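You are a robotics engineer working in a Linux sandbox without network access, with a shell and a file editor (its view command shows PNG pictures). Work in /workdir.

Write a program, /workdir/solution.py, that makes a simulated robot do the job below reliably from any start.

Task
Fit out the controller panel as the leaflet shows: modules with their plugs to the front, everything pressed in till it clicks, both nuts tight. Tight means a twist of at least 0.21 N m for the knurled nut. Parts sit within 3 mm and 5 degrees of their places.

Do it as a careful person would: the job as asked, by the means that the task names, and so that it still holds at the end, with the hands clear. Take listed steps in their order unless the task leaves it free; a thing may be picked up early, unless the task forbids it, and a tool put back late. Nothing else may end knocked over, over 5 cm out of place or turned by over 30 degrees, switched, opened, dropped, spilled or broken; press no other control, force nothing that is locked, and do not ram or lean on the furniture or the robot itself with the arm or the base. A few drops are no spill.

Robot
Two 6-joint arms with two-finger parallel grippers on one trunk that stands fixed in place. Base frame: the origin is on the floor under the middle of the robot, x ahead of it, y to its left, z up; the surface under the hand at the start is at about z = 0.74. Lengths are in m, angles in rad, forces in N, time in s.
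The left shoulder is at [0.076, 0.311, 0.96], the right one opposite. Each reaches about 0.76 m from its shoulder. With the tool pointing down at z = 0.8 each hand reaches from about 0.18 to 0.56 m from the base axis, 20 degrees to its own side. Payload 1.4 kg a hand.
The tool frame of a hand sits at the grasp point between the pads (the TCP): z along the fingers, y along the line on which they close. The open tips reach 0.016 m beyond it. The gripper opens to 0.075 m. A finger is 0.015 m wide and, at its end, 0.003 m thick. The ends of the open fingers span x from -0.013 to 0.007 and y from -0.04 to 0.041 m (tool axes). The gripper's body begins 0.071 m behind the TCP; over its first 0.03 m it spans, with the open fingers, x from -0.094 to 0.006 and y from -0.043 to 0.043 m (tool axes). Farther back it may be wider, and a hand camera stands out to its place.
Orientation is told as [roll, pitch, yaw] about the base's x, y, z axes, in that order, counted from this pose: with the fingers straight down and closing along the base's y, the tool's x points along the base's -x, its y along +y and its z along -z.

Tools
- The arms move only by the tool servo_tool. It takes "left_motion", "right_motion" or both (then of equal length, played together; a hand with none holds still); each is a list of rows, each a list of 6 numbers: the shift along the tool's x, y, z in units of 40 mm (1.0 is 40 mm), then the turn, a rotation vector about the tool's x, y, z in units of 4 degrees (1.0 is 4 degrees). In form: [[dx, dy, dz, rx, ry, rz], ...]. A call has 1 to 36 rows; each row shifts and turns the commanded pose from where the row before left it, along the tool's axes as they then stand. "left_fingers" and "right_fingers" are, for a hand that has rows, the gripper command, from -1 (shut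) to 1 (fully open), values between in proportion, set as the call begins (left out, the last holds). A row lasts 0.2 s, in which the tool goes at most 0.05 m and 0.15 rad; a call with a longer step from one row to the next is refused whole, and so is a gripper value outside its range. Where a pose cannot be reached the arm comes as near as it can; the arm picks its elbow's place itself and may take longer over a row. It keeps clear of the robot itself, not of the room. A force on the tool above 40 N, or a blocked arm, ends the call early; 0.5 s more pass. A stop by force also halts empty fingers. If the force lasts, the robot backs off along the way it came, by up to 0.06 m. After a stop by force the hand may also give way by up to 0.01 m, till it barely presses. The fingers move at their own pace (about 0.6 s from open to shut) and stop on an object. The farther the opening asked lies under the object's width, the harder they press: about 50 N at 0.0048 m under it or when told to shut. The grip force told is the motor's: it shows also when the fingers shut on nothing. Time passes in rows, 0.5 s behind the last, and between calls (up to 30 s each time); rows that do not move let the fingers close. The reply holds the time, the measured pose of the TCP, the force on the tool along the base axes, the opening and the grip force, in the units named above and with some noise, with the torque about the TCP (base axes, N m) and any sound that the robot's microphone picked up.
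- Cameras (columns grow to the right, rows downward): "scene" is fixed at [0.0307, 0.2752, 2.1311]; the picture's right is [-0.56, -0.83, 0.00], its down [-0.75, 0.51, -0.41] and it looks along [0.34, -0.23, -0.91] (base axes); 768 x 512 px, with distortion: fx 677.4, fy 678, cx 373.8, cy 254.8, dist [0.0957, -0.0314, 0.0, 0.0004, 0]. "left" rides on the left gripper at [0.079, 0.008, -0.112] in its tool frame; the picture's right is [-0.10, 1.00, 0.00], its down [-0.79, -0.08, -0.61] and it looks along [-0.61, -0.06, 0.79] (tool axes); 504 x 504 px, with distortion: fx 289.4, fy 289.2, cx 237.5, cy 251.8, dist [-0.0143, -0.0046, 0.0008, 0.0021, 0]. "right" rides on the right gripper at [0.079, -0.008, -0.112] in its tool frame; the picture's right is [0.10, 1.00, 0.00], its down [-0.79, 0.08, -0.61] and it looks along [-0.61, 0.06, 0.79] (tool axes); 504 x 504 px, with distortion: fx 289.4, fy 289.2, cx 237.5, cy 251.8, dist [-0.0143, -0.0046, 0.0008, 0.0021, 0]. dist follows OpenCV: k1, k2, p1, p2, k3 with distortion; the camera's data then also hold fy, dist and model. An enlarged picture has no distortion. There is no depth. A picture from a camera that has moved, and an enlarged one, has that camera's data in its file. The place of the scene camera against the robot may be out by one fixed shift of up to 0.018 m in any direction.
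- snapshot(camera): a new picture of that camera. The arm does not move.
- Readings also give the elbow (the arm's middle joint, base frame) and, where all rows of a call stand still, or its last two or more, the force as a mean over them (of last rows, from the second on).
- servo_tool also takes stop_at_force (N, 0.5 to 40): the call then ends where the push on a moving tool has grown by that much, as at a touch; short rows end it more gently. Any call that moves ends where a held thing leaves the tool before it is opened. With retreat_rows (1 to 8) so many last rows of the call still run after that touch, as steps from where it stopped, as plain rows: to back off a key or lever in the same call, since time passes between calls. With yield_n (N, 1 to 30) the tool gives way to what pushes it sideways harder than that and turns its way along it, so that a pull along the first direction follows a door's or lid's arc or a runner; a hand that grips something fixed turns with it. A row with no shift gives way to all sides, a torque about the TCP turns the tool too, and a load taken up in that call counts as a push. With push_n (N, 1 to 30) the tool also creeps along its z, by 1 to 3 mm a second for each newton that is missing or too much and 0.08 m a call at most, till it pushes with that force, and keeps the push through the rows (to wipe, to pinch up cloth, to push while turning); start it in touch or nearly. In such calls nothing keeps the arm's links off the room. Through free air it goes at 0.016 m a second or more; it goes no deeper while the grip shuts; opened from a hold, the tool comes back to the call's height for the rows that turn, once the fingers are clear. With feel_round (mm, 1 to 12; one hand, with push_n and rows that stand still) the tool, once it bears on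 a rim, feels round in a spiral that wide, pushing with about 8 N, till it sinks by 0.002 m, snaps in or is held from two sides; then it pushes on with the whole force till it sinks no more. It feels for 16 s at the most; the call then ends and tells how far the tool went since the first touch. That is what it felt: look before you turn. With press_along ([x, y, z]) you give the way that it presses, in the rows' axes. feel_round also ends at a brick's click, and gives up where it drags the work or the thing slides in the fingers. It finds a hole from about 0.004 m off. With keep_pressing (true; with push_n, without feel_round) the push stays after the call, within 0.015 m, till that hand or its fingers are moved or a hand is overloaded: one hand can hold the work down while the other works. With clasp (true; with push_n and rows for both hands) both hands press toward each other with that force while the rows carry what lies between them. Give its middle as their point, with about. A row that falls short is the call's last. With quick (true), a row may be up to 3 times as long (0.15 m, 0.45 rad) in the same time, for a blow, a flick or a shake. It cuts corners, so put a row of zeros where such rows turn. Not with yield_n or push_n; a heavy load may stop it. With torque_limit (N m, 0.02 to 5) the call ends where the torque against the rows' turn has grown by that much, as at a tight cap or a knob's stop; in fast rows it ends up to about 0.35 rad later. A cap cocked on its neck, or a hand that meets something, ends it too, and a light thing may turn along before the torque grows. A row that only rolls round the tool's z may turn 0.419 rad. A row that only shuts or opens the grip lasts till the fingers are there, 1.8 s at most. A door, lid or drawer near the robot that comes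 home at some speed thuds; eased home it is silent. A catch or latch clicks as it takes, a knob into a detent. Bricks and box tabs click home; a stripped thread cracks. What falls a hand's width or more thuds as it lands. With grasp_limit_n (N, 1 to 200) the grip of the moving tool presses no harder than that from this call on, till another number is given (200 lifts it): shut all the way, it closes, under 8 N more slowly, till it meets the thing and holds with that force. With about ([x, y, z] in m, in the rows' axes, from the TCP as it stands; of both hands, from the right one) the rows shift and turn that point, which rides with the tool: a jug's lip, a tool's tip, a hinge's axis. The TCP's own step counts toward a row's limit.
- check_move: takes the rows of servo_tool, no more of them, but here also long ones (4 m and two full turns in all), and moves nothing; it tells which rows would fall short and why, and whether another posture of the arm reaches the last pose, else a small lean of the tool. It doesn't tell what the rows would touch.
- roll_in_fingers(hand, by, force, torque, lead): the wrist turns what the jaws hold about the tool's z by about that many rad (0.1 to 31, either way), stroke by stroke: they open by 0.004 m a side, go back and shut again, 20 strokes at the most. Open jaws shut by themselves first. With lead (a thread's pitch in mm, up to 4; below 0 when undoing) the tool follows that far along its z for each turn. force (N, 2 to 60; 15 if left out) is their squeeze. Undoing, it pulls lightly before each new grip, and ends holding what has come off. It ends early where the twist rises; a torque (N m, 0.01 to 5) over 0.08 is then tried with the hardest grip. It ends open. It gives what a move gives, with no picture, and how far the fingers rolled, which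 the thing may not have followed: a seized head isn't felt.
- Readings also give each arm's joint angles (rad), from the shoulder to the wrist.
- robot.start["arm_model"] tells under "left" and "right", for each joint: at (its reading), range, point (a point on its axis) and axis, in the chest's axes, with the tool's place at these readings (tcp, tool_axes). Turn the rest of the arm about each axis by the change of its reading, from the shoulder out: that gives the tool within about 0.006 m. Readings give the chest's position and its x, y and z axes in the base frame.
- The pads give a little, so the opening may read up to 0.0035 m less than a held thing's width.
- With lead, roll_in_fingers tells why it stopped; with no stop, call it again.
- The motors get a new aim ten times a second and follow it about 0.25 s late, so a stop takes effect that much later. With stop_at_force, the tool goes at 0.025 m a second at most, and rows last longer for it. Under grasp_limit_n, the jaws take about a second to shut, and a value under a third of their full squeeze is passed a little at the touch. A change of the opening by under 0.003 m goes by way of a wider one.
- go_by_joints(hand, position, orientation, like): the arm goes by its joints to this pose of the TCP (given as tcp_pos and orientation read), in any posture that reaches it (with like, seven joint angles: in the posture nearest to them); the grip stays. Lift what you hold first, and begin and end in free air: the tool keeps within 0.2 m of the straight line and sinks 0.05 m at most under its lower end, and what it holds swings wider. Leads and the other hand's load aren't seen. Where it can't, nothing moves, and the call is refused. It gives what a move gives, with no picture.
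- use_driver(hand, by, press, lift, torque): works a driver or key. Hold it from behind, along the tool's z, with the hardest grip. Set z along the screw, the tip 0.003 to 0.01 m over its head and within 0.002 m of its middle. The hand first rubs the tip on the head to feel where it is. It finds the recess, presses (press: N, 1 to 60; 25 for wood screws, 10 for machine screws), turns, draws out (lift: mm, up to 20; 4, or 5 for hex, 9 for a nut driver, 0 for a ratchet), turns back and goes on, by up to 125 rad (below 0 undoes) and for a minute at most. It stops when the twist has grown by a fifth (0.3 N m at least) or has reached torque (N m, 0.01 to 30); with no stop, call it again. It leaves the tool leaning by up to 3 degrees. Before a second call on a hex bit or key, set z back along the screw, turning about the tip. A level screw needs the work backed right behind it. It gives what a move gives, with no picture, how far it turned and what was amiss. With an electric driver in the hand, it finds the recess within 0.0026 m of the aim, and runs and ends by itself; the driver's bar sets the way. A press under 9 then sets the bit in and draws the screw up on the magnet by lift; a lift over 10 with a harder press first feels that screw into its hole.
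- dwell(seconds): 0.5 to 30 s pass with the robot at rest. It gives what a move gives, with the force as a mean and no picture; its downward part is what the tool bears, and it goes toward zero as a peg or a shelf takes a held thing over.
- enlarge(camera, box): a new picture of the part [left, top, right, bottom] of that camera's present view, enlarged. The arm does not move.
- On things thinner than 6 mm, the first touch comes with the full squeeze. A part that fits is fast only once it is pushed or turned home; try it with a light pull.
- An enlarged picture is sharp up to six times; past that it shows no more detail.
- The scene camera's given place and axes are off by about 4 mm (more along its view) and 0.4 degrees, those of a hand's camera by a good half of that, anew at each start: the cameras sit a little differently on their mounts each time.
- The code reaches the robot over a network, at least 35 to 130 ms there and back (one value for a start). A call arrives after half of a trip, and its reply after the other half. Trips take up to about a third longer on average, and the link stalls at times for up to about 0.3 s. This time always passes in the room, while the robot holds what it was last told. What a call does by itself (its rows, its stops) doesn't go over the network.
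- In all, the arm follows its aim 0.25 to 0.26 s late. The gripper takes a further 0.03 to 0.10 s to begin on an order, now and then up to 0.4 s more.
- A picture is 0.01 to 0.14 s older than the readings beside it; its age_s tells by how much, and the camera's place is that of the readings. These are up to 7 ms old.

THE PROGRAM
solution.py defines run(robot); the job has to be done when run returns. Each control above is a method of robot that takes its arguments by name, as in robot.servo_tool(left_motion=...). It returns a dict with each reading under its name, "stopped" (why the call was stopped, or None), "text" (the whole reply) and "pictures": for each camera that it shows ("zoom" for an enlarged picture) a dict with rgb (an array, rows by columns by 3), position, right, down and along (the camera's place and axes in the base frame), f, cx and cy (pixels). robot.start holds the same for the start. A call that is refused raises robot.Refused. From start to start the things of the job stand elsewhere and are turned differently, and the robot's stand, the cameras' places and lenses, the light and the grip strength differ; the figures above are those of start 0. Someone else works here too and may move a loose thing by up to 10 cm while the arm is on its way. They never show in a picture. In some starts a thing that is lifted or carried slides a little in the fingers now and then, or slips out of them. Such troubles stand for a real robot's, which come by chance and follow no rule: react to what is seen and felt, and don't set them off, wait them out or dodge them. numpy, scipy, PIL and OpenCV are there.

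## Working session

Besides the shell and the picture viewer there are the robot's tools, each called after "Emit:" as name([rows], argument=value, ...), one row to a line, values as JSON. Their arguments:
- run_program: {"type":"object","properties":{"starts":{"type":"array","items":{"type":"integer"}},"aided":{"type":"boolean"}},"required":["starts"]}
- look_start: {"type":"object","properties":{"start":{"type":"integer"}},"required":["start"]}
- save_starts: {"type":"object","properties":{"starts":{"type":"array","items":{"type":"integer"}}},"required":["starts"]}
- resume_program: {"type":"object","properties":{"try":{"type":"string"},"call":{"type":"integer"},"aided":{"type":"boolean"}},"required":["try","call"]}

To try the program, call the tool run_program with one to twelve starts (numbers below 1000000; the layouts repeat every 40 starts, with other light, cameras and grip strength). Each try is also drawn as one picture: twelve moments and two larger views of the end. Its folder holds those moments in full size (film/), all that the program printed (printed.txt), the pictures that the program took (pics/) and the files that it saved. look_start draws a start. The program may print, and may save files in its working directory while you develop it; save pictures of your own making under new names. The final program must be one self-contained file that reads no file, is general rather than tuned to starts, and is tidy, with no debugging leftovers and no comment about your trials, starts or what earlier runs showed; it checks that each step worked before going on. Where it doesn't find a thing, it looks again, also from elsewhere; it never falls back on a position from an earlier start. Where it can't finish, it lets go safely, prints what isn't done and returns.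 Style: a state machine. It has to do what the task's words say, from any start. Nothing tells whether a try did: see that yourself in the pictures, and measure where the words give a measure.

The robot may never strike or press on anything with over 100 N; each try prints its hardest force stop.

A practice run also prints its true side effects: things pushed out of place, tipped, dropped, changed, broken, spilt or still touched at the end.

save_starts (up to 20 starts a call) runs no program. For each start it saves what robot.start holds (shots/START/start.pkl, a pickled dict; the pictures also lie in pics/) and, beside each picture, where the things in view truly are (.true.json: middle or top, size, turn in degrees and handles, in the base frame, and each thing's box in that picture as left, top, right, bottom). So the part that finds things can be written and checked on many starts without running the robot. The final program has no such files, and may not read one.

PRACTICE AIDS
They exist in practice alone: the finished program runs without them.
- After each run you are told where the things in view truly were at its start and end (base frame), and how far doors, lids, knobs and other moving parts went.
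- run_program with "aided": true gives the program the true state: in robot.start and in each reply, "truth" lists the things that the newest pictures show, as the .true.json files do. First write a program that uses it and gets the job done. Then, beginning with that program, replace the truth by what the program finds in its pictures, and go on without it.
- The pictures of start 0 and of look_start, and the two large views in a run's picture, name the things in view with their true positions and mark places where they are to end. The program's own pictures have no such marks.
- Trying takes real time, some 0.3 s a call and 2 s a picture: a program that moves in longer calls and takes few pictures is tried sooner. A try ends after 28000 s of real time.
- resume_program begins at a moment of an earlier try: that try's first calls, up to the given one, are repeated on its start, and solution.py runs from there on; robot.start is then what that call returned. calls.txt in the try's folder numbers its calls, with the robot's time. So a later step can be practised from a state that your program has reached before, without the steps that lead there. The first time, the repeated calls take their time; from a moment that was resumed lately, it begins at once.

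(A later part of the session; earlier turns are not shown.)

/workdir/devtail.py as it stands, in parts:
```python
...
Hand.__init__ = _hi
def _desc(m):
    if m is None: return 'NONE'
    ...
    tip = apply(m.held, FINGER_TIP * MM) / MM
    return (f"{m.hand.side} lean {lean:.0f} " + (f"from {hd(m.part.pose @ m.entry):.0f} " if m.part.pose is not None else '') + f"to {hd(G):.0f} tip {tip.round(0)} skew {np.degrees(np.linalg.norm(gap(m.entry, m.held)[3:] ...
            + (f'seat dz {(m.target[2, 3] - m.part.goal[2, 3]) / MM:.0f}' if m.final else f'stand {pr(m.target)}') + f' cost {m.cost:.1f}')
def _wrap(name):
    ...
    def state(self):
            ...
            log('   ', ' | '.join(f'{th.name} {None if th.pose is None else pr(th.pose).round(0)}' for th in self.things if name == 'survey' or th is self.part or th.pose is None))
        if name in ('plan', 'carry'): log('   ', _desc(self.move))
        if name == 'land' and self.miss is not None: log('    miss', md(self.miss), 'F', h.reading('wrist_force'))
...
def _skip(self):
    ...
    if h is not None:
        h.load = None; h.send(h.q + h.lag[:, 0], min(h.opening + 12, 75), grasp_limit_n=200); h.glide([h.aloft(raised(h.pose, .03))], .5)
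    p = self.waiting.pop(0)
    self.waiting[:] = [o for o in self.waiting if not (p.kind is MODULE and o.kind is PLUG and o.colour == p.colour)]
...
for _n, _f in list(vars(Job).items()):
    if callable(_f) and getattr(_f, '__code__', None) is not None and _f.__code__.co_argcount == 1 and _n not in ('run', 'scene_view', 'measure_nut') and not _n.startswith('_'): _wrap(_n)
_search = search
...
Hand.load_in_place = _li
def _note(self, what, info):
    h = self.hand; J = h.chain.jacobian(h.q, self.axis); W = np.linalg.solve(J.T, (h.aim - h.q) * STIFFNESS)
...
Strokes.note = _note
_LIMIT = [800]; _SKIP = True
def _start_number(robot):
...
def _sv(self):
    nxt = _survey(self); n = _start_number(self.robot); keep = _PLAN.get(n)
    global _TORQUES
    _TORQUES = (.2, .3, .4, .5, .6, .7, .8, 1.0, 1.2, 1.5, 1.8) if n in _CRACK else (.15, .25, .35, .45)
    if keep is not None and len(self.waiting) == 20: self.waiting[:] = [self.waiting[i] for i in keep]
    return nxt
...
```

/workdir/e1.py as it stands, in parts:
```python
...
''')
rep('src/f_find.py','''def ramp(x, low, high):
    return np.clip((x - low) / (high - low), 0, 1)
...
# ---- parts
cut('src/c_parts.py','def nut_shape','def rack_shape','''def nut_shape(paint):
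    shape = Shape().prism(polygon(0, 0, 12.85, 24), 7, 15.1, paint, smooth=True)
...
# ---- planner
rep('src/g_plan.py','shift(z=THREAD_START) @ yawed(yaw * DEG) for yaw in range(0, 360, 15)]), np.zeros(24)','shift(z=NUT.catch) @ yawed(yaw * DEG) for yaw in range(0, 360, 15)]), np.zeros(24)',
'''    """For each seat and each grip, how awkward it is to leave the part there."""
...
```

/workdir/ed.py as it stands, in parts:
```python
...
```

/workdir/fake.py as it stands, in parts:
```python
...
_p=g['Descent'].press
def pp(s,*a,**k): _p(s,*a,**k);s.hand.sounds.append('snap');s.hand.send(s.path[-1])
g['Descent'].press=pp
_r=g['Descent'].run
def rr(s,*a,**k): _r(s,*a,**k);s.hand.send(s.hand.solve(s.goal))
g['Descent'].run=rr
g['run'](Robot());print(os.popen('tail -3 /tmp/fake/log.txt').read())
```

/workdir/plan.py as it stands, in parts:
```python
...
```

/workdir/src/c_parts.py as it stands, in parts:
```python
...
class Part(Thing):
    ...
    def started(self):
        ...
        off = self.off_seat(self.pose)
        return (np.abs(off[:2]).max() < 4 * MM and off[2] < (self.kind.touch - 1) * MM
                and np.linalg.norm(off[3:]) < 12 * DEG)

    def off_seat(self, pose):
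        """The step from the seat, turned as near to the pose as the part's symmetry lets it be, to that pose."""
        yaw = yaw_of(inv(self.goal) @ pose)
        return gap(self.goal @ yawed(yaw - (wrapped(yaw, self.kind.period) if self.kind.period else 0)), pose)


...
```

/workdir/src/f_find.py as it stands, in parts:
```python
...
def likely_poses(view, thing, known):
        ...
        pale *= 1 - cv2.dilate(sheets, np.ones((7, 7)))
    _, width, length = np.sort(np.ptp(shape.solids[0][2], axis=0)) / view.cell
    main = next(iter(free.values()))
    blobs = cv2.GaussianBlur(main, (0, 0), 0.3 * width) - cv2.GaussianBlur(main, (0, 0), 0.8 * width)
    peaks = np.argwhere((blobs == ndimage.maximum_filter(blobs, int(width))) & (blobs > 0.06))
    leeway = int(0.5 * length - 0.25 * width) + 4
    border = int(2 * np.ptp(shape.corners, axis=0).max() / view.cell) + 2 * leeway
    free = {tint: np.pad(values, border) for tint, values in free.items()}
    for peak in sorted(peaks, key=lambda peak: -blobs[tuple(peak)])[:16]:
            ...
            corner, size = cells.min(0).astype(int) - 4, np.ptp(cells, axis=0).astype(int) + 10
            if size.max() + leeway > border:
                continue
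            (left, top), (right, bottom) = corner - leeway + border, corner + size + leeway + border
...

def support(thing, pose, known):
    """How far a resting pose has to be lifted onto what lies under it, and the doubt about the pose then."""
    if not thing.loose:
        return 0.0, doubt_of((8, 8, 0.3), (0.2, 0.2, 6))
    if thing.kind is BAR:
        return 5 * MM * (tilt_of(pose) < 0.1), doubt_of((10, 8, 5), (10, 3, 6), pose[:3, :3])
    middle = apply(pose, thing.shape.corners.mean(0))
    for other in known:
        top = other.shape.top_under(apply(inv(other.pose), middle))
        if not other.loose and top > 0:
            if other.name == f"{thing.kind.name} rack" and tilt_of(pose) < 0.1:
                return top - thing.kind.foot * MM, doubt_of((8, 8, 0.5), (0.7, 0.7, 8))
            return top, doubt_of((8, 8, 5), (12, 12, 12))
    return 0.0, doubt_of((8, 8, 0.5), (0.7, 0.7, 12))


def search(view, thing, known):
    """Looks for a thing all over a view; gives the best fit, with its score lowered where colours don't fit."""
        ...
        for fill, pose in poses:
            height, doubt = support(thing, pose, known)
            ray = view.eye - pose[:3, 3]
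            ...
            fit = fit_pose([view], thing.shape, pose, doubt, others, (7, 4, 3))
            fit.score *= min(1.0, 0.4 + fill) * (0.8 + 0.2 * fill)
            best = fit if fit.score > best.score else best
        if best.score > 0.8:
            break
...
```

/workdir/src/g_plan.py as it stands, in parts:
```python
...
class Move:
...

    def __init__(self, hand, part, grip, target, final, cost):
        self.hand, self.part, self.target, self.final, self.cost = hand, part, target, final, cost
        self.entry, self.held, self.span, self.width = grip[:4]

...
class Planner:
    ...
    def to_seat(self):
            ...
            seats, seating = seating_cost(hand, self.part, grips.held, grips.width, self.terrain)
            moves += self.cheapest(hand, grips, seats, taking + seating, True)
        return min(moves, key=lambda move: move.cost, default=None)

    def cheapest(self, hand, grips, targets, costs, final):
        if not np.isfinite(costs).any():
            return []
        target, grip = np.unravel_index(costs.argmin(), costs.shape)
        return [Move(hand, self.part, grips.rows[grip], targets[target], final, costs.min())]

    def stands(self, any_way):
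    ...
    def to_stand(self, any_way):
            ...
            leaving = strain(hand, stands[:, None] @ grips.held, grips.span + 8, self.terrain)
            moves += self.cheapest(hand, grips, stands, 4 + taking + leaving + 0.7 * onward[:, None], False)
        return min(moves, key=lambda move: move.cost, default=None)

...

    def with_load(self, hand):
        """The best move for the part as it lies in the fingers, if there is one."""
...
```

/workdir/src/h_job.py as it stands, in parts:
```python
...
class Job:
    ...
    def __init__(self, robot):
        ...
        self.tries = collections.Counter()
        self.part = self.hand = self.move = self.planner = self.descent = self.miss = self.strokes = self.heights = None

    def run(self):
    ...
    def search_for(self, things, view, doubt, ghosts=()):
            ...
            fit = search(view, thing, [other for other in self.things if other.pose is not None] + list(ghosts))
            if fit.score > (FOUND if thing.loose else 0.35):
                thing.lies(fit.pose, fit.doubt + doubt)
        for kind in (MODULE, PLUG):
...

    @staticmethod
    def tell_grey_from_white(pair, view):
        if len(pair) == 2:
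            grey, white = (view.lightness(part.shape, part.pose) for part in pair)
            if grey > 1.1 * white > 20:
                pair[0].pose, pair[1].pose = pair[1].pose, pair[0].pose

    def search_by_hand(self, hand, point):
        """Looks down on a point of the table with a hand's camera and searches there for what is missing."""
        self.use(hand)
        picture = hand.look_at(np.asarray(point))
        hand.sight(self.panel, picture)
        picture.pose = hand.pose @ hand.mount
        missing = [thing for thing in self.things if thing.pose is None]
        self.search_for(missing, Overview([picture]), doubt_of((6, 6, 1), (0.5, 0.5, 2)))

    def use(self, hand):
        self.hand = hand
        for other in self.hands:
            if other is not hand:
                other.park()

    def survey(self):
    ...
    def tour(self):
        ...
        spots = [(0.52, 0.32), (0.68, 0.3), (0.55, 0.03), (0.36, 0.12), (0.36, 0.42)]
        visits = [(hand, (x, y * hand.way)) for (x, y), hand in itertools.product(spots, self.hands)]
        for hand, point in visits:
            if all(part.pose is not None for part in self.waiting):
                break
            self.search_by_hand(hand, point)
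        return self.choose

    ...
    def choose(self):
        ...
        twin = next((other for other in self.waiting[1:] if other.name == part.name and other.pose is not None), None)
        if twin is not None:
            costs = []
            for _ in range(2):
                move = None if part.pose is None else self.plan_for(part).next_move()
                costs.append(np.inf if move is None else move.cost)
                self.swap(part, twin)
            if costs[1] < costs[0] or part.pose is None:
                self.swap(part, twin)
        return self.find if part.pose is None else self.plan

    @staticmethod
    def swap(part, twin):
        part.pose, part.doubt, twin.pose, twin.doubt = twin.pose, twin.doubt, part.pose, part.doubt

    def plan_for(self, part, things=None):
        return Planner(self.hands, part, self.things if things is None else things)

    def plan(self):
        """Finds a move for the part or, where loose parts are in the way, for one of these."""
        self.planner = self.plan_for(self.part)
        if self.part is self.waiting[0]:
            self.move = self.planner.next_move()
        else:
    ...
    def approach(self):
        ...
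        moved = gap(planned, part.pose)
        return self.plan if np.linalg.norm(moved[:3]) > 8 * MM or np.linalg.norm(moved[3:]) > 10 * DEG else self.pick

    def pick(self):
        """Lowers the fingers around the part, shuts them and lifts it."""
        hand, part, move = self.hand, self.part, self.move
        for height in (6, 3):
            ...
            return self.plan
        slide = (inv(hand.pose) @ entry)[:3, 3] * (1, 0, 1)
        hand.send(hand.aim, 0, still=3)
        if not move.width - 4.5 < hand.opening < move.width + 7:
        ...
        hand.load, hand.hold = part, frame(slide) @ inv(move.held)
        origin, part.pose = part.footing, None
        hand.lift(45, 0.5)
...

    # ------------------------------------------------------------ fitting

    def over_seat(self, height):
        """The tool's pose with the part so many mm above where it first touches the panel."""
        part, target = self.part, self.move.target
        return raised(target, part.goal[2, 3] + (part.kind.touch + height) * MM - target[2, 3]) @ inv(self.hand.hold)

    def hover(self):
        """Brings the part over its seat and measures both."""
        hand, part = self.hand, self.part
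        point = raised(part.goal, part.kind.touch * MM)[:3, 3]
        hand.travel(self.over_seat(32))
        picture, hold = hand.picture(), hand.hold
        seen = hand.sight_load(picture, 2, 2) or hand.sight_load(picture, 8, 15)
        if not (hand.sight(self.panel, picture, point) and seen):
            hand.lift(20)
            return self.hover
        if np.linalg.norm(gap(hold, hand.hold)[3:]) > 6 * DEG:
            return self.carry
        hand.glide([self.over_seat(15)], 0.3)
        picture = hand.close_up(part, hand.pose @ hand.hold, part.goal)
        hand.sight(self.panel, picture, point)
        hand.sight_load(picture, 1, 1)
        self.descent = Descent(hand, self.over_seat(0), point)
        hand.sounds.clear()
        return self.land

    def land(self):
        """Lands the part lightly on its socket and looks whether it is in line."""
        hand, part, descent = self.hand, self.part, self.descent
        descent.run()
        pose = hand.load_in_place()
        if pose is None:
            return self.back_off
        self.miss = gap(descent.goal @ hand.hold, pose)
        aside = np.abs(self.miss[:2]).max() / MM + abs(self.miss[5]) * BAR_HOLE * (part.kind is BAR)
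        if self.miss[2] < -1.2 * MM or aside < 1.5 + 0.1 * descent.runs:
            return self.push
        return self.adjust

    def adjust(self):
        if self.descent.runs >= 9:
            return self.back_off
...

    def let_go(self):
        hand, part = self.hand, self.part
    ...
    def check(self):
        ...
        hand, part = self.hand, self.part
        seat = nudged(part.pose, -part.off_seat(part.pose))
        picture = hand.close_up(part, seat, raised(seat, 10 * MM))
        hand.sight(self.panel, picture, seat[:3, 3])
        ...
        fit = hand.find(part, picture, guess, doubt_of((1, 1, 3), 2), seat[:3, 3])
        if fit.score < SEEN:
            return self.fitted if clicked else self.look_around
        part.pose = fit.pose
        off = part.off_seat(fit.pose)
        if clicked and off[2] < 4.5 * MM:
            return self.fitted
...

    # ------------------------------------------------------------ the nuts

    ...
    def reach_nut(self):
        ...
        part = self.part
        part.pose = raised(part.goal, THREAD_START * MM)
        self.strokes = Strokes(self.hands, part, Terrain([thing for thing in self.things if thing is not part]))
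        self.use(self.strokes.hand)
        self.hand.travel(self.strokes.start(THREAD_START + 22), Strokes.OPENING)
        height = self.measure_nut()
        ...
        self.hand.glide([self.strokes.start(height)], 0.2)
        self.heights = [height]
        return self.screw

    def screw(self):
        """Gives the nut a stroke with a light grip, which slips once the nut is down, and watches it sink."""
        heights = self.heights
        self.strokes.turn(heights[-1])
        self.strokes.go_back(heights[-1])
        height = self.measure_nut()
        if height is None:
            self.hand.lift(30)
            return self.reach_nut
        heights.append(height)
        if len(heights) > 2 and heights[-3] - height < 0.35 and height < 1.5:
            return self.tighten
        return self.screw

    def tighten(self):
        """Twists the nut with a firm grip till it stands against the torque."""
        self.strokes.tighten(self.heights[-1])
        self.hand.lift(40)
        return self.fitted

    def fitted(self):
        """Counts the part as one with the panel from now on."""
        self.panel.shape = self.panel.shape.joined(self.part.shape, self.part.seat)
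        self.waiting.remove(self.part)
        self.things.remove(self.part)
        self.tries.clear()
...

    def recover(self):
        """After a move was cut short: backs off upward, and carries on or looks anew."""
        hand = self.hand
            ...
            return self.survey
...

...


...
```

```bash
cd /workdir; cat > e2.py <<'E'
from ed import *
J='src/h_job.py'
rep(J,'''        self.part = self.hand = self.move = self.planner = self.descent = self.miss = self.strokes = self.heights = None
''','''        self.part = self.hand = self.planner = self.move = self.origin = None
        self.descent = self.miss = self.strokes = self.heights = None
''','''            if fit.score > (FOUND if thing.loose else 0.35):
''','''            lenience = 0.04 * min(self.tries["find"], 3) * (old[thing] is None)
            if fit.score > (FOUND - lenience if thing.loose else 0.35):
''','''        visits = [(hand, (x, y * hand.way)) for (x, y), hand in itertools.product(spots, self.hands)]
        for hand, point in visits:
            if all(part.pose is not None for part in self.waiting):
                break
            self.search_by_hand(hand, point)
''','''        aside = turned_about(UP, 2.4 * self.tries["tour"], np.array([0.03, 0, 0]))[:2]
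        for (x, y), hand in itertools.product(spots, self.hands):
            if all(part.pose is not None for part in self.waiting):
                break
            self.search_by_hand(hand, (x, y * hand.way) + aside)
''')
cut(J,'        if twin is not None:','    @staticmethod\n    def swap','''        if twin is not None:
            efforts = []
            for _ in range(2):
                efforts.append(self.effort(part))
                self.swap(part, twin)
            if efforts[1] < efforts[0] or part.pose is None:
                self.swap(part, twin)
        return self.find if part.pose is None else self.way_home() or self.plan

    def effort(self, part):
        if part.pose is not None and np.linalg.norm(part.pose[:2, 3] - part.goal[:2, 3]) < 10 * MM:
            return 0.0
        move = None if part.pose is None else self.plan_for(part).next_move()
        return np.inf if move is None else move.cost

    def way_home(self):
        """The state that brings the part home if it already stands in its place."""
        if self.part.started and self.tries["press"] < 6:
            return self.reach_nut if self.part.kind is NUT else self.press
        return None

''')
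rep(J,'''        return self.plan if np.linalg.norm(moved[:3]) > 8 * MM or np.linalg.norm(moved[3:]) > 10 * DEG else self.pick
''','''        still = np.linalg.norm(moved[:3]) < 8 * MM and np.linalg.norm(moved[3:]) < 10 * DEG
        return self.way_home() or (self.pick if still else self.plan)
''','''        """Lowers the fingers around the part, shuts them and lifts it."""
''','''        """Lowers the fingers around the part, shuts them and lifts it. For a flat one they bear on the table."""
''','''        slide = (inv(hand.pose) @ entry)[:3, 3] * (1, 0, 1)
''','''        if apply(entry, PAD * MM)[:, 2].min() < TABLE_Z + 4.5 * MM:
            hand.send(hand.aim + np.outer((0.5, 1), hand.bend(hand.q, -2.5 * UP, entry[:3, 3])))
        slide = (inv(hand.pose) @ entry)[:3, 3] * (1, 0, 1)
''')
cut(J,'        origin, part.pose = part.footing, None','    # ------------------------------------------------------------ fitting','''        self.origin, part.pose = part.footing, None
        hand.lift(45, 0.5)
        picture = hand.close_up(part, hand.pose @ hand.hold)
        if not hand.sight_load(picture, 3, 3):
            hand.sight_load(picture, 8, 15)
        return self.carry

    def carry(self):
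        """Chooses where to take the part, as it now lies in the fingers."""
        self.move = self.planner.load_to_seat(self.hand)
        return self.set_down if self.move is None else self.hover

    def set_down(self):
        """Stands the part on the table, to be taken anew."""
        hand, part = self.hand, self.part
        move = self.planner.load_to_stand(hand)
        target = self.origin if move is None else move.target
        hand.travel(raised(target, 25 * MM) @ inv(hand.hold))
        hand.sight_load(hand.close_up(part, hand.pose @ hand.hold), 3, 4)
        hand.glide([raised(target, 14 * MM) @ inv(hand.hold)], 0.3)
        Descent(hand, target @ inv(hand.hold), target[:3, 3]).run(2.0)
        hand.relax()
        spot = (hand.pose @ hand.hold)[:3, 3]
        part.lies(frame((*spot[:2], target[2, 3]), target[:3, :3]), doubt_of((6, 6, 0.5), (0.7, 0.7, 4)))
        hand.release(8)
        hand.lift(30)
        return self.choose

''')
cut(J,'    def over_seat(self','    def let_go(self','''    def over_seat(self, height):
        """The part's pose so many mm above where it first touches the panel."""
        part, target = self.part, self.move.target
        return raised(target, part.goal[2, 3] + (part.kind.touch + height) * MM - target[2, 3])

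    def hover(self):
        """Brings the part over its seat and measures both."""
        hand, part = self.hand, self.part
        point = self.over_seat(0)[:3, 3]
        hand.travel(self.over_seat(32) @ inv(hand.hold))
        picture, hold = hand.picture(), hand.hold
        seen = hand.sight_load(picture, 2, 2) or hand.sight_load(picture, 8, 15)
        if not (hand.sight(self.panel, picture, point) and seen):
            return self.back_off
        if np.linalg.norm(gap(hold, hand.hold)[3:]) > 6 * DEG:
            return self.carry
        hand.glide([self.over_seat(15) @ inv(hand.hold)], 0.3)
        picture = hand.close_up(part, hand.pose @ hand.hold, part.goal)
        hand.sight(self.panel, picture, point)
        hand.sight_load(picture, 1, 1)
        self.descent = Descent(hand, self.over_seat(0) @ inv(hand.hold), point)
        hand.sounds.clear()
        return self.land

    def sunk(self, miss):
        """How many mm the part is in at such a miss; for the bar, at its higher end."""
        return -miss[2] / MM - BAR_HOLE * abs(miss[3]) * (self.part.kind is BAR)

    def land(self):
        """Lands the part lightly on its socket and looks whether it is in, or near enough to be pushed in."""
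        kind, descent = self.part.kind, self.descent
        descent.run()
        pose = self.hand.load_in_place()
        if pose is None:
            return self.back_off
        self.miss = gap(self.over_seat(0), pose)
        if kind is NUT:
            return self.push if self.sunk(self.miss) > 2.5 else self.adjust
        aside = np.abs(self.miss[:2] - descent.spot).max() / MM + abs(self.miss[5]) * BAR_HOLE * (kind is BAR)
        return self.push if self.sunk(self.miss) > 1.5 or aside < 1.5 + 0.1 * descent.runs else self.adjust

    def adjust(self):
        if self.descent.runs >= (12 if self.part.kind is NUT else 8):
            return self.back_off
        self.descent.take_out(self.miss)
        return self.land

    def back_off(self):
        """Lifts the part off to begin again, every other time with a new grip."""
        self.hand.relax()
        self.hand.lift(25)
        return self.hover if self.tries["back_off"] % 2 else self.set_down

    def push(self):
        """Pushes the part in, with a wiggle if need be. One that came in aslant is only pushed partway."""
        hand, kind, descent = self.hand, self.part.kind, self.descent
        if kind is BAR:
            force, enough, least = 6, 14, 9
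        elif kind is NUT:
            force, enough, least = 5, 7, 4.5
        elif tilt_of(self.move.target) > 1 * DEG:
            force, enough, least = 7, 3, 2.5
        else:
            force, enough, least = descent.hardest, kind.touch - 1.2, min(3.5, kind.touch - kind.catch - 0.3)
        aside = self.miss[:2] - descent.spot
        sunk = self.sunk(self.miss)
        for wiggle in (0, 1.5):
            if sunk > 1.5:
                step, steer = -UP * max(kind.touch - kind.catch - 2, 0) * MM, (0, 0)
            else:
                step, steer = np.zeros(3), -2 * aside / max(np.linalg.norm(aside), 1 * MM)
            descent.press(force, step, steer, wiggle, 0.1 * wiggle * (kind is BAR))
            if hand.heard("snap"):
                return self.let_go
            pose = hand.load_in_place()
            sunk = sunk if pose is None else self.sunk(gap(self.over_seat(0), pose))
            if sunk > enough:
                break
        return self.let_go if sunk > least else self.adjust

''')
cut(J,'        if clicked and off[2] < 4.5 * MM:','    # ------------------------------------------------------------ the nuts','''        if not part.started:
            return self.fitted if clicked and off[2] < 4.5 * MM else self.plan
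        if clicked or off[2] < 1.5 * MM and (part.kind is BAR or self.tries["press"] >= 3):
            return self.fitted
        return self.way_home() or self.plan

    def press(self):
        """Presses the part home and rights it, in the posture that lets an arm press hardest.
        The fingertips stand apart on it, so that it can't rock."""
        part = self.part
        length, width, _ = np.ptp(part.shape.solids[0][2], axis=0) / MM
        opening = max(width - 11, 0)
        spot = np.array([np.clip(70 * part.pose[2, 0], -length / 5, length / 5), 0, part.kind.height]) * MM
        top = apply(part.pose, spot)
        righting = (apply(part.nearest_seat(part.pose), spot) - top) * (1, 1, 0)
        tools = [leaning(yaw_of(self.panel.pose) + yaw * DEG, lean * DEG)
                 for yaw in range(-30, 31, 15) for lean in range(10, 61, 5)]
        poses = np.array([frame(top) @ shift(*-apply(tool, FINGER_TIP)) @ tool for tool in tools])
        terrain = Terrain([thing for thing in self.things if thing is not part])
        costs = [strain(hand, raised(poses, 2 * MM), opening, terrain) + (hand is not self.hand)
                 - [hand.hardest(q, top) for q in hand.solve(poses)] for hand in self.hands]
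        side, best = np.unravel_index(np.argmin(costs), np.shape(costs))
        hand = self.hands[side]
        self.use(hand)
        hand.travel(raised(poses[best], 16 * MM), opening)
        hand.sight(self.panel, hand.picture(), top)
        descent = Descent(hand, poses[best], top)
        hand.sounds.clear()
        descent.run()
        for wiggle in (0, 1.5):
            if not hand.heard("snap"):
                descent.press(8 if part.kind is BAR else descent.hardest + 1, righting, wiggle=wiggle)
        hand.relax()
        hand.glide([raised(hand.pose, 20 * MM)], 0.4, 40)
        return self.check

''')
rep(J,'''        seat = nudged(part.pose, -part.off_seat(part.pose))
''','''        seat = part.nearest_seat(part.pose)
''','''        if fit.score < SEEN:
            return None
        part.pose = raised''','''        if fit.score < 0.8 * SEEN:
            return None
        part.pose = raised''','''        part.pose = raised(part.goal, THREAD_START * MM)
''','''        part.lies(raised(part.goal, np.clip(part.pose[2, 3] - part.goal[2, 3], 0, NUT.catch * MM)), doubt_of(2, 2))
''','THREAD_START + 22','NUT.catch + 22')
cut(J,'        self.heights = [height]','    def fitted(self','''        self.heights = [height]
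        return self.screw

    def screw(self):
        """Gives the nut a stroke and watches it sink."""
        heights = self.heights
        self.strokes.line_up(heights[-1])
        self.strokes.turn(heights[-1])
        self.strokes.go_back(heights[-1])
        height = self.measure_nut()
        if height is None:
            self.hand.lift(30)
            return self.reach_nut
        heights.append(height)
        return self.tighten if len(heights) > 2 and heights[-3] - height < 0.4 and height < 1.5 else self.screw

    def tighten(self):
        """Twists the nut tight; screws on where it turns out not to be down yet."""
        height = self.heights[-1]
        self.strokes.line_up(height)
        if not self.strokes.tighten():
            self.strokes.go_back(height)
            return self.screw
        self.hand.grip(Strokes.OPENING)
        self.hand.lift(40)
        return self.fitted

''')
cut(J,'    def recover(self','def run(robot)','''    def recover(self):
        """After a move was cut short or the load was lost: backs off upward and carries on from there."""
        hand = self.hand
        if hand is None or self.panel.pose is None:
            return self.survey
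        opening = None if hand.load else min(hand.opening + 8, FULL_OPENING)
        hand.send(hand.q + hand.lag[:, 0], opening, grasp_limit_n=200)
        hand.glide([hand.aloft(raised(hand.pose, 20 * MM))], 0.5)
        return self.carry if hand.load else self.choose

    def finish(self):
        """Tells what isn't done, puts down what a hand still holds and takes both hands away."""
        if self.waiting:
            print("Not done:", ", ".join(part.name for part in self.waiting))
        else:
            print("The panel is fitted out.")
        with contextlib.suppress(Trouble):
            if self.hand is not None and self.hand.load:
                self.set_down()
        for hand in self.hands:
            if hand.parked:
                continue
            hand.release(8)
            hand.park()


''')
rep('src/c_parts.py','''    def off_seat(self, pose):
        """The step from the seat, turned as near to the pose as the part's symmetry lets it be, to that pose."""
        yaw = yaw_of(inv(self.goal) @ pose)
        return gap(self.goal @ yawed(yaw - (wrapped(yaw, self.kind.period) if self.kind.period else 0)), pose)
''','''    def nearest_seat(self, pose):
        """The seat, turned as near to a pose as the part's symmetry lets it be."""
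        yaw = yaw_of(inv(self.goal) @ pose)
        return self.goal @ yawed(yaw - (wrapped(yaw, self.kind.period) if self.kind.period else 0))

    def off_seat(self, pose):
        return gap(self.nearest_seat(pose), pose)
''','off[2] < (self.kind.touch - 1) * MM','off[2] < (self.kind.touch - 0.1 * self.kind.touch) * MM')
rep('src/c_parts.py','(self.kind.touch - 0.1 * self.kind.touch) * MM','0.93 * self.kind.touch * MM')
cut('src/g_plan.py','    def with_load(self',None,'''    @staticmethod
    def present_grip(hand):
        held, width = inv(hand.hold), round(hand.opening + 1)
        return Grips([(held, held, width, width, 0.0)])

    def load_to_seat(self, hand):
        """The best move to the seat for the part as it lies in the fingers, if there is one."""
        grips = self.present_grip(hand)
        seats, costs = seating_cost(hand, self.part, grips.held, grips.width, self.terrain)
        return self.cheapest(hand, grips, seats, costs)

    def load_to_stand(self, hand):
        """The best move to a stand for the part as it lies in the fingers, if there is one."""
        grips = self.present_grip(hand)
        for any_way, limit in ((False, np.inf), (True, np.inf), (True, 50)):
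            stands, onward = self.stands(any_way)
            leaving = strain(hand, stands[:, None] @ grips.held, grips.width + 8, self.terrain)
            move = self.cheapest(hand, grips, stands, leaving + np.minimum(onward, limit)[:, None])
            if move is not None:
                return move
        return None
''')
rep('src/g_plan.py','''    def cheapest(self, hand, grips, targets, costs, final):
        if not np.isfinite(costs).any():
            return []
        target, grip = np.unravel_index(costs.argmin(), costs.shape)
        return [Move(hand, self.part, grips.rows[grip], targets[target], final, costs.min())]
''','''    @staticmethod
    def cheapest(hand, grips, targets, costs):
        if not np.isfinite(costs).any():
            return None
        target, grip = np.unravel_index(costs.argmin(), costs.shape)
        return Move(hand, grips.rows[grip], targets[target], costs.min())
''','''            moves += self.cheapest(hand, grips, seats, taking + seating, True)
        return min(moves, key''','''            moves.append(self.cheapest(hand, grips, seats, taking + seating))
        return min(filter(None, moves), key''','''            moves += self.cheapest(hand, grips, stands, 4 + taking + leaving + 0.7 * onward[:, None], False)
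        return min(moves, key''','''            moves.append(self.cheapest(hand, grips, stands, 4 + taking + leaving + 0.7 * onward[:, None]))
        return min(filter(None, moves), key''','''    def __init__(self, hand, part, grip, target, final, cost):
        self.hand, self.part, self.target, self.final, self.cost = hand, part, target, final, cost
''','''    def __init__(self, hand, grip, target, cost):
        self.hand, self.target, self.cost = hand, target, cost
''')
# ---- dev instrumentation
D='devtail.py'
rep(D,'def _desc(m):','def _desc(m, part):',"(f\"from {hd(m.part.pose @ m.entry):.0f} \" if m.part.pose is not None else '')","(f\"from {hd(part.pose @ m.entry):.0f} \" if part.pose is not None else '')",
"(f'seat dz {(m.target[2, 3] - m.part.goal[2, 3]) / MM:.0f}' if m.final else","(f'seat dz {(m.target[2, 3] - part.goal[2, 3]) / MM:.0f}' if np.linalg.norm(m.target[:2, 3] - part.goal[:2, 3]) < .01 else",
"_desc(self.move))","_desc(self.move, self.part))","('run', 'scene_view', 'measure_nut')","('run', 'scene_view', 'measure_nut', 'way_home')",
"_LIMIT = [800]","_LIMIT = [2600]","""    global _TORQUES
    _TORQUES = (.2, .3, .4, .5, .6, .7, .8, 1.0, 1.2, 1.5, 1.8) if n in _CRACK else (.15, .25, .35, .45)
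""","","""        h.load = None; h.send(h.q + h.lag[:, 0], min(h.opening + 12, 75), grasp_limit_n=200); h.glide([h.aloft(raised(h.pose, .03))], .5)
""","""        with contextlib.suppress(Trouble):
            if h.load: self.set_down()
        with contextlib.suppress(Trouble):
            h.load = None; h.send(h.q + h.lag[:, 0], min(h.opening + 12, 75), grasp_limit_n=200); h.glide([h.aloft(raised(h.pose, .03))], .5)
""")
cut(D,'def _note(','_LIMIT =','''_tight = Strokes.tighten
def _ti(self):
    h = self.hand; n = len(_REC); ok = _tight(self); s = h.side
    log('    tighten', ok, 'head', [round(np.degrees(r[s + '_orientation'][2]), 1) for _, _, r in _REC[n:]], 'open', [round(r[s + '_opening'] * 1e3, 1) for _, _, r in _REC[n:]], 'Tz', [r[s + '_wrist_torque'][2] for _, _, r in _REC[n:]]); return ok
Strokes.tighten = _ti
_dp = Descent.press
def _pp(self, force, step, steer=(0, 0), wiggle=0.0, twist=0.0):
    h = self.hand; a = h.pose; _dp(self, force, step, steer, wiggle, twist)
    W = np.linalg.solve(h.chain.jacobian(h.q, self.point).T, (h.aim - h.q - self.lead) * STIFFNESS)
    log(f'    pressed {h.side[0]} lean {np.degrees(np.arccos(-a[2, 2])):.0f} asked {force:.1f} step', np.asarray(step) * 1e3, 'got', W[:3], 'moved', md(gap(a, h.pose)))
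Descent.press = _pp
_tr = Trouble.__init__
def _tro(self, *a): _tr(self, *a); log('    TROUBLE', *a)
Trouble.__init__ = _tro
''')
E
python e2.py && echo '_M = list(range(10)); _R = list(range(10, 17)); _B = [17, 18, 19]
_PLAN = {}' > plan.py && sed -i "s/def rr(s,\*a,\*\*k): _r(s,\*a,\*\*k);s.hand.send(s.hand.solve(s.goal))/def rr(s,*a,**k): _r(s,*a,**k);s.hand.send(s.path[-1]+(s.path[-1]-s.path[-2])*(2 if J[0].part.kind.name=='nut' else 4 if J[0].part.kind.name=='bar' else 0))/; s/s.hand.sounds.append('snap');s.hand.send(s.path\[-1\])/s.hand.sounds.append('snap');s.hand.send(s.path[-1]+(s.path[-1]-s.path[-2]))/" fake.py && python build.py starts.py plan.py devtail.py && time python fake.py; grep -c . /tmp/fake/log.txt; grep "GIVING\|TROUBLE" /tmp/fake/log.txt | head; awk 'length>120' src/*.py
```

```text
2294 lines
gave up on brass nut
gave up on brass nut
The panel is fitted out.
[762 967s] !!!! GIVING UP on brass nut
[764 970s] == choose brass nut
[764 970s] == finish brass nut

863
[624 795s] !!!! GIVING UP on brass nut
[762 967s] !!!! GIVING UP on brass nut
        path += np.linspace(0, 1, len(path))[:, None] * (self.offsets(self.q, self.sense) - self.offsets(self.q, heading))
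                                              orientation=orientation.tolist(), like=np.insert(self.aim, 2, 0).tolist()))
            hold, doubt = frame((0, -sides.mean(), 0)) @ flat, doubt_of((slide, 0.6, slide), (0.7, twist, 0.7), pose[:3, :3])
        seen = fit_pose([view], self.panel.shape, fit.pose, doubt_of((10, 10, 12), (0.5, 0.5, 1)), (), (7, 4, 3, 3)).pose
real	1m16.686s
user	1m15.330s
sys	0m2.782s
```

```bash
cd /workdir; cat > /tmp/f2.py <<'E'
src=open('/workdir/fake.py').read().replace("g['run'](Robot())","""
g['_PLAN'][0]=[18]
_m=g['Job'].measure_nut
def mm(s): _m(s); return 0.2
g['Job'].measure_nut=mm
g['run'](Robot())""").replace("tail -3","grep -v fit# /tmp/fake/log.txt | cut -c1-150 | tail -n 12 | cat #")
exec(src)
E
timeout 250 python /tmp/f2.py 2>&1 | tail -14; timeout 300 python sv2.py 011_start10 011_start7 011_start18 011_start17 010_start5 2>&1 | grep -v "^  " | cut -c1-260
```

```text
The panel is fitted out.
[155 182s] == plan brass nut
[155 182s]     right lean 55 from 15 to 15 tip [4. 1. 2.] skew 0 stand [360.   0. 740.   0.   0.   0.] cost 5.2
[155 182s] == approach brass nut
[157 185s] == pick brass nut
[165 193s]     opening 26.0 hold vs plan [11.8  3.2 25.6  0.  -0.  -0. ]
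[165 193s] == carry brass nut
[165 193s]     NONE
[165 193s] == set_down brass nut
[173 205s] == finish brass nut
[173 205s] !!!! GIVING UP on brass nut
[175 208s] == choose brass nut
[175 208s] == finish brass nut

011_start10 panp:91 grem:91 whim:89 yelm:85 blum:93 redm:90 plur:67 fusr:48 steb:95 orar:74 tear:81 tear:77 orar:72 yelf:97 gref:95 redf:91 grep:96 whip:97 yelp:96 blup:96 redp:96 bran:81 bran:84 resr:85
011_start7 panp:82 grem:96 whim:85 yelm:87 blum:93 redm:96 plur:64 fusr:77 steb:96 orar:80 tear:71 tear:68 orar:69 yelf:99 gref:98 redf:99 grep:90 whip:92 yelp:87 blup:96 redp:95 bran:85 bran:86 resr:92
011_start18 panp:92 grem:84 whim:69 yelm:73 blum:87 redm:87 plur:66 fusr:74 steb:91 orar:73 tear:80 tear:82 orar:67 yelf:93 gref:92 redf:94 grep:96 whip:62 yelp:86 blup:76 redp:97 bran:84 bran:85 resr:78
011_start17 panp:91 grem:93 whim:73 yelm:90 blum:88 redm:90 plur:66 fusr:44 steb:95 orar:74 tear:45 tear:45 orar:46 yelf:95 gref:87 redf:89 grep:95 whip:98 yelp:95 blup:94 redp:95 bran:73 bran:68 resr:84
010_start5 panp:86 grem:83 whim:84 yelm:84 blum:86 redm:80 plur:63 fusr:45 steb:93 orar:75 tear:76 tear:76 orar:74 yelf:95 gref:97 redf:81 grep:95 whip:97 yelp:93 blup:94 redp:51 bran:82 bran:84 resr:52
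```

```bash
cd /workdir; cat > /tmp/v1.py <<'E'
import sys;sys.path.insert(0,'/workdir')
from sv import *
import dev
dev.FOUND=.3
ims=[]
for run in ('011_start17','010_start5'):
    j,view,sc=survey(run)
    im=overlay(view,[(t.shape,t.pose) for t in j.things if t.pose is not None],gain=.7); raw=overlay(view,[],gain=.7)
    for t in j.things:
        if t.pose is not None and t.loose and sc[t]<.6:
            c=view.project(apply(t.pose,t.shape.corners.mean(0))).astype(int); print(t.name,pr(t.pose).round(),round(sc[t],2))
            for I in (raw,im): ims.append(cv2.resize(I[c[1]-50:c[1]+50,c[0]-50:c[0]+50],None,fx=3,fy=3,interpolation=cv2.INTER_CUBIC))
mont(ims,4,'/workdir/v/a.png',1)
E
python /tmp/v1.py
```

```text
teal relay [ 473. -258.  754.  -12.   90.   12.] 0.45
teal relay [ 390. -251.  751.   74.  -62.  -62.] 0.41
orange relay [ 459. -168.  740.   -0.    0.  -13.] 0.46
red plug [ 571. -187.  753.    9.  -10.  161.] 0.51
```

View /workdir/v/a.png

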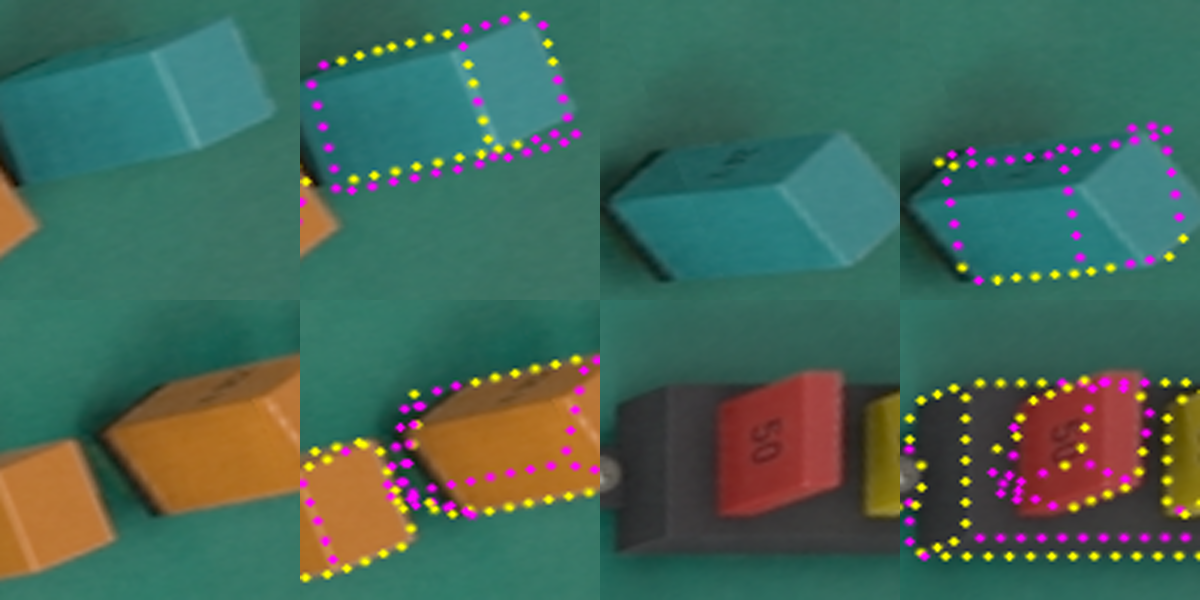

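```bash
cd /workdir; cat > /tmp/v2.py <<'E'
import sys;sys.path.insert(0,'/workdir')
from sv import *
import dev
j,view,sc=survey('011_start17')
T=json.load(open('shots/17/pics/000_scene.true.json'))['things']
print([(t['name'][:13],t.get('middle'),t.get('turn')) for t in T if 'relay' in t['name']] if T and 'name' in T[0] else T[0])
th=[t for t in j.things if t.name=='teal relay'][0]
known=[t for t in j.things if t.pose is not None and 'relay' not in t.name]
for k,poses in enumerate(likely_poses(view,th,known)):
    print(k,[(round(f,2),pr(p).round().tolist()) for f,p in poses])
    if k>3: break
j,view,sc=survey('010_start5')
im=overlay(view,[(t.shape,t.pose) for t in j.things if t.pose is not None],gain=.7)
cv2.imwrite('v/a.png',im[250:700,150:750])
T=json.load(open('shots/5/pics/000_scene.true.json'))['things'];print([t for t in T if 'plug' in str(t) and 'relay' not in str(t)][:5])
E
python /tmp/v2.py | cut -c1-900
```

```text
[('plug-in relay', None, None), ('plug-in relay', None, None), ('plug-in relay', None, None), ('plug-in relay', None, None)]
0 [(0.67, [473.0, -262.0, 751.0, 64.0, 77.0, 77.0]), (0.66, [521.0, -253.0, 751.0, 74.0, -62.0, -62.0]), (0.65, [472.0, -261.0, 754.0, -16.0, 89.0, 16.0]), (0.65, [521.0, -245.0, 754.0, 116.0, 21.0, -116.0])]
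1 [(0.74, [493.0, -231.0, 740.0, 0.0, 0.0, 0.0]), (0.67, [519.0, -238.0, 754.0, 116.0, 21.0, -116.0]), (0.66, [470.0, -255.0, 754.0, -16.0, 89.0, 16.0]), (0.65, [520.0, -245.0, 751.0, 74.0, -62.0, -62.0])]
2 [(0.67, [390.0, -252.0, 754.0, -127.0, 0.0, 127.0]), (0.67, [390.0, -252.0, 751.0, 74.0, -62.0, -62.0]), (0.67, [343.0, -252.0, 754.0, 0.0, 90.0, 0.0]), (0.66, [344.0, -260.0, 751.0, 64.0, 77.0, 77.0])]
3 [(0.7, [364.0, -232.0, 740.0, 0.0, 0.0, 0.0]), (0.68, [390.0, -247.0, 754.0, -127.0, 0.0, 127.0]), (0.67, [390.0, -247.0, 751.0, 74.0, -62.0, -62.0]), (0.66, [342.0, -247.0, 754.0, 0.0, 90.0, 0.0])]
4 []
[{'name': 'terminal plug', 'centre': [0.48, 0.363, 0.754], 'size': [0.018, 0.024, 0.022], 'yaw': -90.0, 'tilt': 0, 'foot_top_z': [0.743, 0.765], 'box': [286, 420, 306, 432]}, {'name': 'terminal plug', 'centre': [0.48, 0.287, 0.754], 'size': [0.018, 0.024, 0.022], 'yaw': -90.0, 'tilt': 0, 'foot_top_z': [0.743, 0.765]}, {'name': 'terminal plug', 'centre': [0.48, 0.401, 0.754], 'size': [0.018, 0.024, 0.022], 'yaw': -90.0, 'tilt': 0, 'foot_top_z': [0.743, 0.765], 'box': [276, 436, 297, 456]}, {'name': 'terminal plug', 'centre': [0.48, 0.325, 0.754], 'size': [0.018, 0.024, 0.022], 'yaw': -90.0, 'tilt': 0, 'foot_top_z': [0.743, 0.765]}, {'name': 'terminal plug', 'centre': [0.48, 0.249, 0.754], 'size': [0.018, 0.024, 0.022], 'yaw': -90.0, 'tilt': 0, 'foot_top_z': [0.743, 0.765]}]
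```

View /workdir/v/a.png

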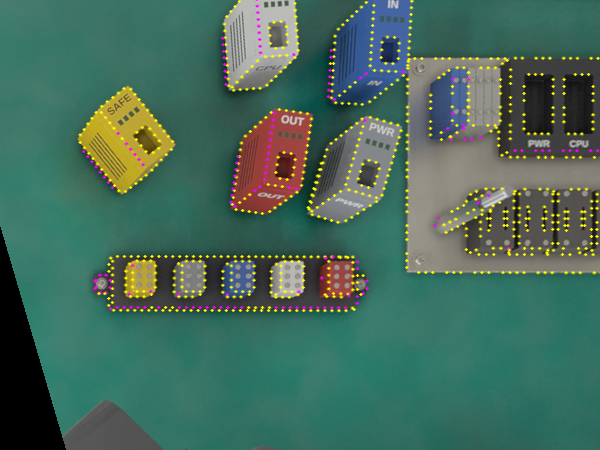

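```bash
cd /workdir; python - <<'E'
from ed import *
rep('src/f_find.py','''    _, width, length = np.sort(np.ptp(shape.solids[0][2], axis=0)) / view.cell
''','''    width = np.median(np.ptp(shape.solids[0][2], axis=0)) / view.cell
''','''    leeway = int(0.5 * length - 0.25 * width) + 4
    border = int(2 * np.ptp(shape.corners, axis=0).max() / view.cell) + 2 * leeway
''','''    border = int(4 * np.ptp(shape.corners, axis=0).max() / view.cell) + 20
''','''            if size.max() + leeway > border:
''','''            leeway = size.max() // 2 - 4
            if size.max() + leeway > border:
''')
E
cat > /tmp/v3.py <<'E'
import sys;sys.path.insert(0,'/workdir')
from sv import *
import dev
j,view,sc=survey('010_start5')
th=[t for t in j.things if t.name=='red plug'][0]
known=[t for t in j.things if t.pose is not None and t is not th]
others=[(o.shape,o.pose,-.5*MM) for o in known]
print(pr(j.fixtures[0].pose),pr(j.panel.pose))
for k,poses in enumerate(likely_poses(view,th,known)):
    print(k,[(round(f,2),pr(p).round().tolist(),round(support(th,p,known)[0]*1e3)) for f,p in poses])
    if k>3: break
c=view.cells(np.array([.48,.249,.765])).astype(int)
cv2.imwrite('v/a.png',cv2.resize(np.hstack([view.tints[i][c[1]-25:c[1]+25,c[0]-25:c[0]+25] for i in (0,1,2)])*255,None,fx=5,fy=5))
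E
python /tmp/v3.py | cut -c1-400; timeout 300 python sv2.py 011_start17 011_start6 2>&1 | grep -v "^  " | cut -c1-260
```

```text
[490.39 319.46 740.02  -0.02  -0.01  -0.21] [582.96  25.1  740.     0.     0.    -0.19]
0 [(0.33, [777.0, -143.0, 740.0, 0.0, 0.0, 120.0], 0), (0.32, [770.0, -133.0, 752.0, 47.0, 81.0, -47.0], 0), (0.32, [784.0, -155.0, 752.0, -91.0, 52.0, 91.0], 0), (0.31, [793.0, -141.0, 749.0, 81.0, -47.0, -47.0], 0)]
1 [(0.81, [577.0, -204.0, 740.0, 0.0, 0.0, 0.0], 14), (0.79, [579.0, -195.0, 749.0, 90.0, 0.0, 0.0], 14), (0.79, [579.0, -223.0, 749.0, 0.0, 127.0, 127.0], 14), (0.77, [577.0, -203.0, 740.0, 0.0, 0.0, 160.0], 14)]
2 [(0.78, [579.0, -222.0, 749.0, 0.0, 127.0, 127.0], 14), (0.78, [577.0, -203.0, 740.0, 0.0, 0.0, 0.0], 14), (0.77, [583.0, -196.0, 749.0, 89.0, -16.0, -16.0], 14), (0.76, [578.0, -204.0, 740.0, 0.0, 0.0, 160.0], 14)]
3 [(0.41, [771.0, 59.0, 752.0, -31.0, 86.0, 31.0], 0), (0.4, [774.0, 79.0, 752.0, 47.0, 81.0, -47.0], 0), (0.4, [788.0, 55.0, 752.0, -91.0, 52.0, 91.0], 0), (0.39, [779.0, 68.0, 740.0, 0.0, 0.0, 120.0], 0)]
4 [(0.41, [771.0, 59.0, 752.0, -31.0, 86.0, 31.0], 0), (0.4, [788.0, 56.0, 752.0, -91.0, 52.0, 91.0], 0), (0.4, [774.0, 79.0, 752.0, 47.0, 81.0, -47.0], 0), (0.4, [768.0, 76.0, 752.0, 31.0, 86.0, -31.0], 0)]
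011_start17 panp:91 grem:93 whim:73 yelm:90 blum:88 redm:90 plur:66 fusr:44 steb:95 orar:75 tear:82 tear:74 orar:74 yelf:95 gref:87 redf:89 grep:95 whip:98 yelp:95 blup:94 redp:95 bran:73 bran:68 resr:84
011_start6 panp:88 grem:87 whim:71 yelm:77 blum:89 redm:93 plur:66 fusr:74 steb:93 orar:72 tear:75 tear:9 orar:68 yelf:91 gref:90 redf:94 grep:96 whip:55 yelp:91 blup:84 redp:96 bran:87 bran:86 resr:32[ WARN:0@12.688] global loadsave.cpp:1063 imwrite_ Unsupported depth image for selected encoder is fallbacked to CV_8U.
```

```bash
cd /workdir; python - <<'E'
from ed import *
cut('src/f_find.py','def support(','def search(','''def support(thing, pose, known):
    """How far a resting pose has to be lifted onto what lies under it, the doubt about it then, and its odds."""
    if not thing.loose:
        return 0.0, doubt_of((8, 8, 0.3), (0.2, 0.2, 6)), 1.0
    if thing.kind is BAR:
        return 5 * MM * (tilt_of(pose) < 0.1), doubt_of((10, 8, 5), (10, 3, 6), pose[:3, :3]), 1.0
    middle = apply(pose, thing.shape.corners.mean(0))
    for other in known:
        top = other.shape.top_under(apply(inv(other.pose), middle))
        if not other.loose and top > 0:
            if other.name == f"{thing.kind.name} rack" and tilt_of(pose) < 0.1:
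                return top - thing.kind.foot * MM, doubt_of((8, 8, 0.5), (0.7, 0.7, 8)), 1.0
            return top, doubt_of((8, 8, 5), (12, 12, 12)), 0.87
    return 0.0, doubt_of((8, 8, 0.5), (0.7, 0.7, 12)), 1.0


''')
rep('src/f_find.py','height, doubt = support(','height, doubt, odds = support(','fit.score *= min(1.0, 0.4 + fill)','fit.score *= odds * min(1.0, 0.4 + fill)','if best.score > 0.8:','if best.score > 0.85:')
E
time timeout 500 python sv2.py 010_start5 011_start0 011_start12 011_start1 010_start3 010_start2 2>&1 | grep -v "^  " | cut -c1-260
cat > /tmp/f2.py <<'E'
src=open('/workdir/fake.py').read().replace("g['run'](Robot())","""
g['_PLAN'][0]=[18]
_m=g['Job'].measure_nut
def mm(s): _m(s); return 0.2
g['Job'].measure_nut=mm
def pk(s): s.part.pose=s.part.goal; return s.reach_nut
pk.__name__='pick'; g['Job'].pick=pk
g['run'](Robot())""").replace("tail -3","grep -v fit# /tmp/fake/log.txt | cut -c1-150 | tail -n 12 | cat #")
exec(src)
E
python build.py starts.py plan.py devtail.py; timeout 250 python /tmp/f2.py 2>&1 | tail -8
```

```text
010_start5 panp:86 grem:94 whim:83 yelm:84 blum:86 redm:80 plur:63 fusr:45 steb:93 orar:75 tear:76 tear:76 orar:74 yelf:95 gref:97 redf:92 grep:95 whip:97 yelp:93 blup:94 redp:96 bran:84 bran:82 resr:52
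011_start0 panp:91 grem:98 whim:92 yelm:95 blum:92 redm:87 plur:75 fusr:63 steb:94 orar:62 tear:67 tear:65 orar:60 yelf:97 gref:98 redf:98 grep:98 whip:98 yelp:98 blup:96 redp:97 bran:87 bran:89 resr:61
011_start12 panp:72 grem:68 whim:49 yelm:86 blum:80 redm:83 plur:59 fusr:61 steb:96 orar:73 tear:78 tear:75 orar:72 yelf:88 gref:98 redf:96 grep:89 whip:49 yelp:68 blup:45 redp:81 bran:84 bran:84 resr:72
011_start1 panp:89 grem:93 whim:93 yelm:84 blum:94 redm:86 plur:67 fusr:49 steb:92 orar:80 tear:83 tear:80 orar:74 yelf:97 gref:98 redf:96 grep:96 whip:97 yelp:94 blup:97 redp:97 bran:79 bran:78 resr:72
010_start3 panp:88 grem:97 whim:84 yelm:83 blum:96 redm:97 plur:73 fusr:72 steb:94 orar:69 tear:70 tear:62 orar:66 yelf:98 gref:97 redf:96 grep:91 whip:98 yelp:96 blup:94 redp:97 bran:86 bran:85 resr:74
010_start2 panp:87 grem:93 whim:75 yelm:87 blum:89 redm:83 plur:75 fusr:76 steb:97 orar:81 tear:73 tear:70 orar:77 yelf:93 gref:99 redf:94 grep:94 whip:52 yelp:82 blup:84 redp:94 bran:89 bran:88 resr:65
2294 lines
[183 267s]     tighten False head [np.float64(59.7), np.float64(55.6), np.float64(51.5), np.float64(47.4), np.float64(43.3), np.float64(39.2), np.floa
[184 270s] == screw brass nut
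[187 280s]     height 0.2 start err [-0.4 -1.1  0.   0.   0.  -0.1]
[187 280s] == finish brass nut
[187 280s] !!!! GIVING UP on brass nut
[189 283s] == choose brass nut
[189 283s] == finish brass nut

real	1m18.861s
user	1m18.009s
sys	0m1.134s
```

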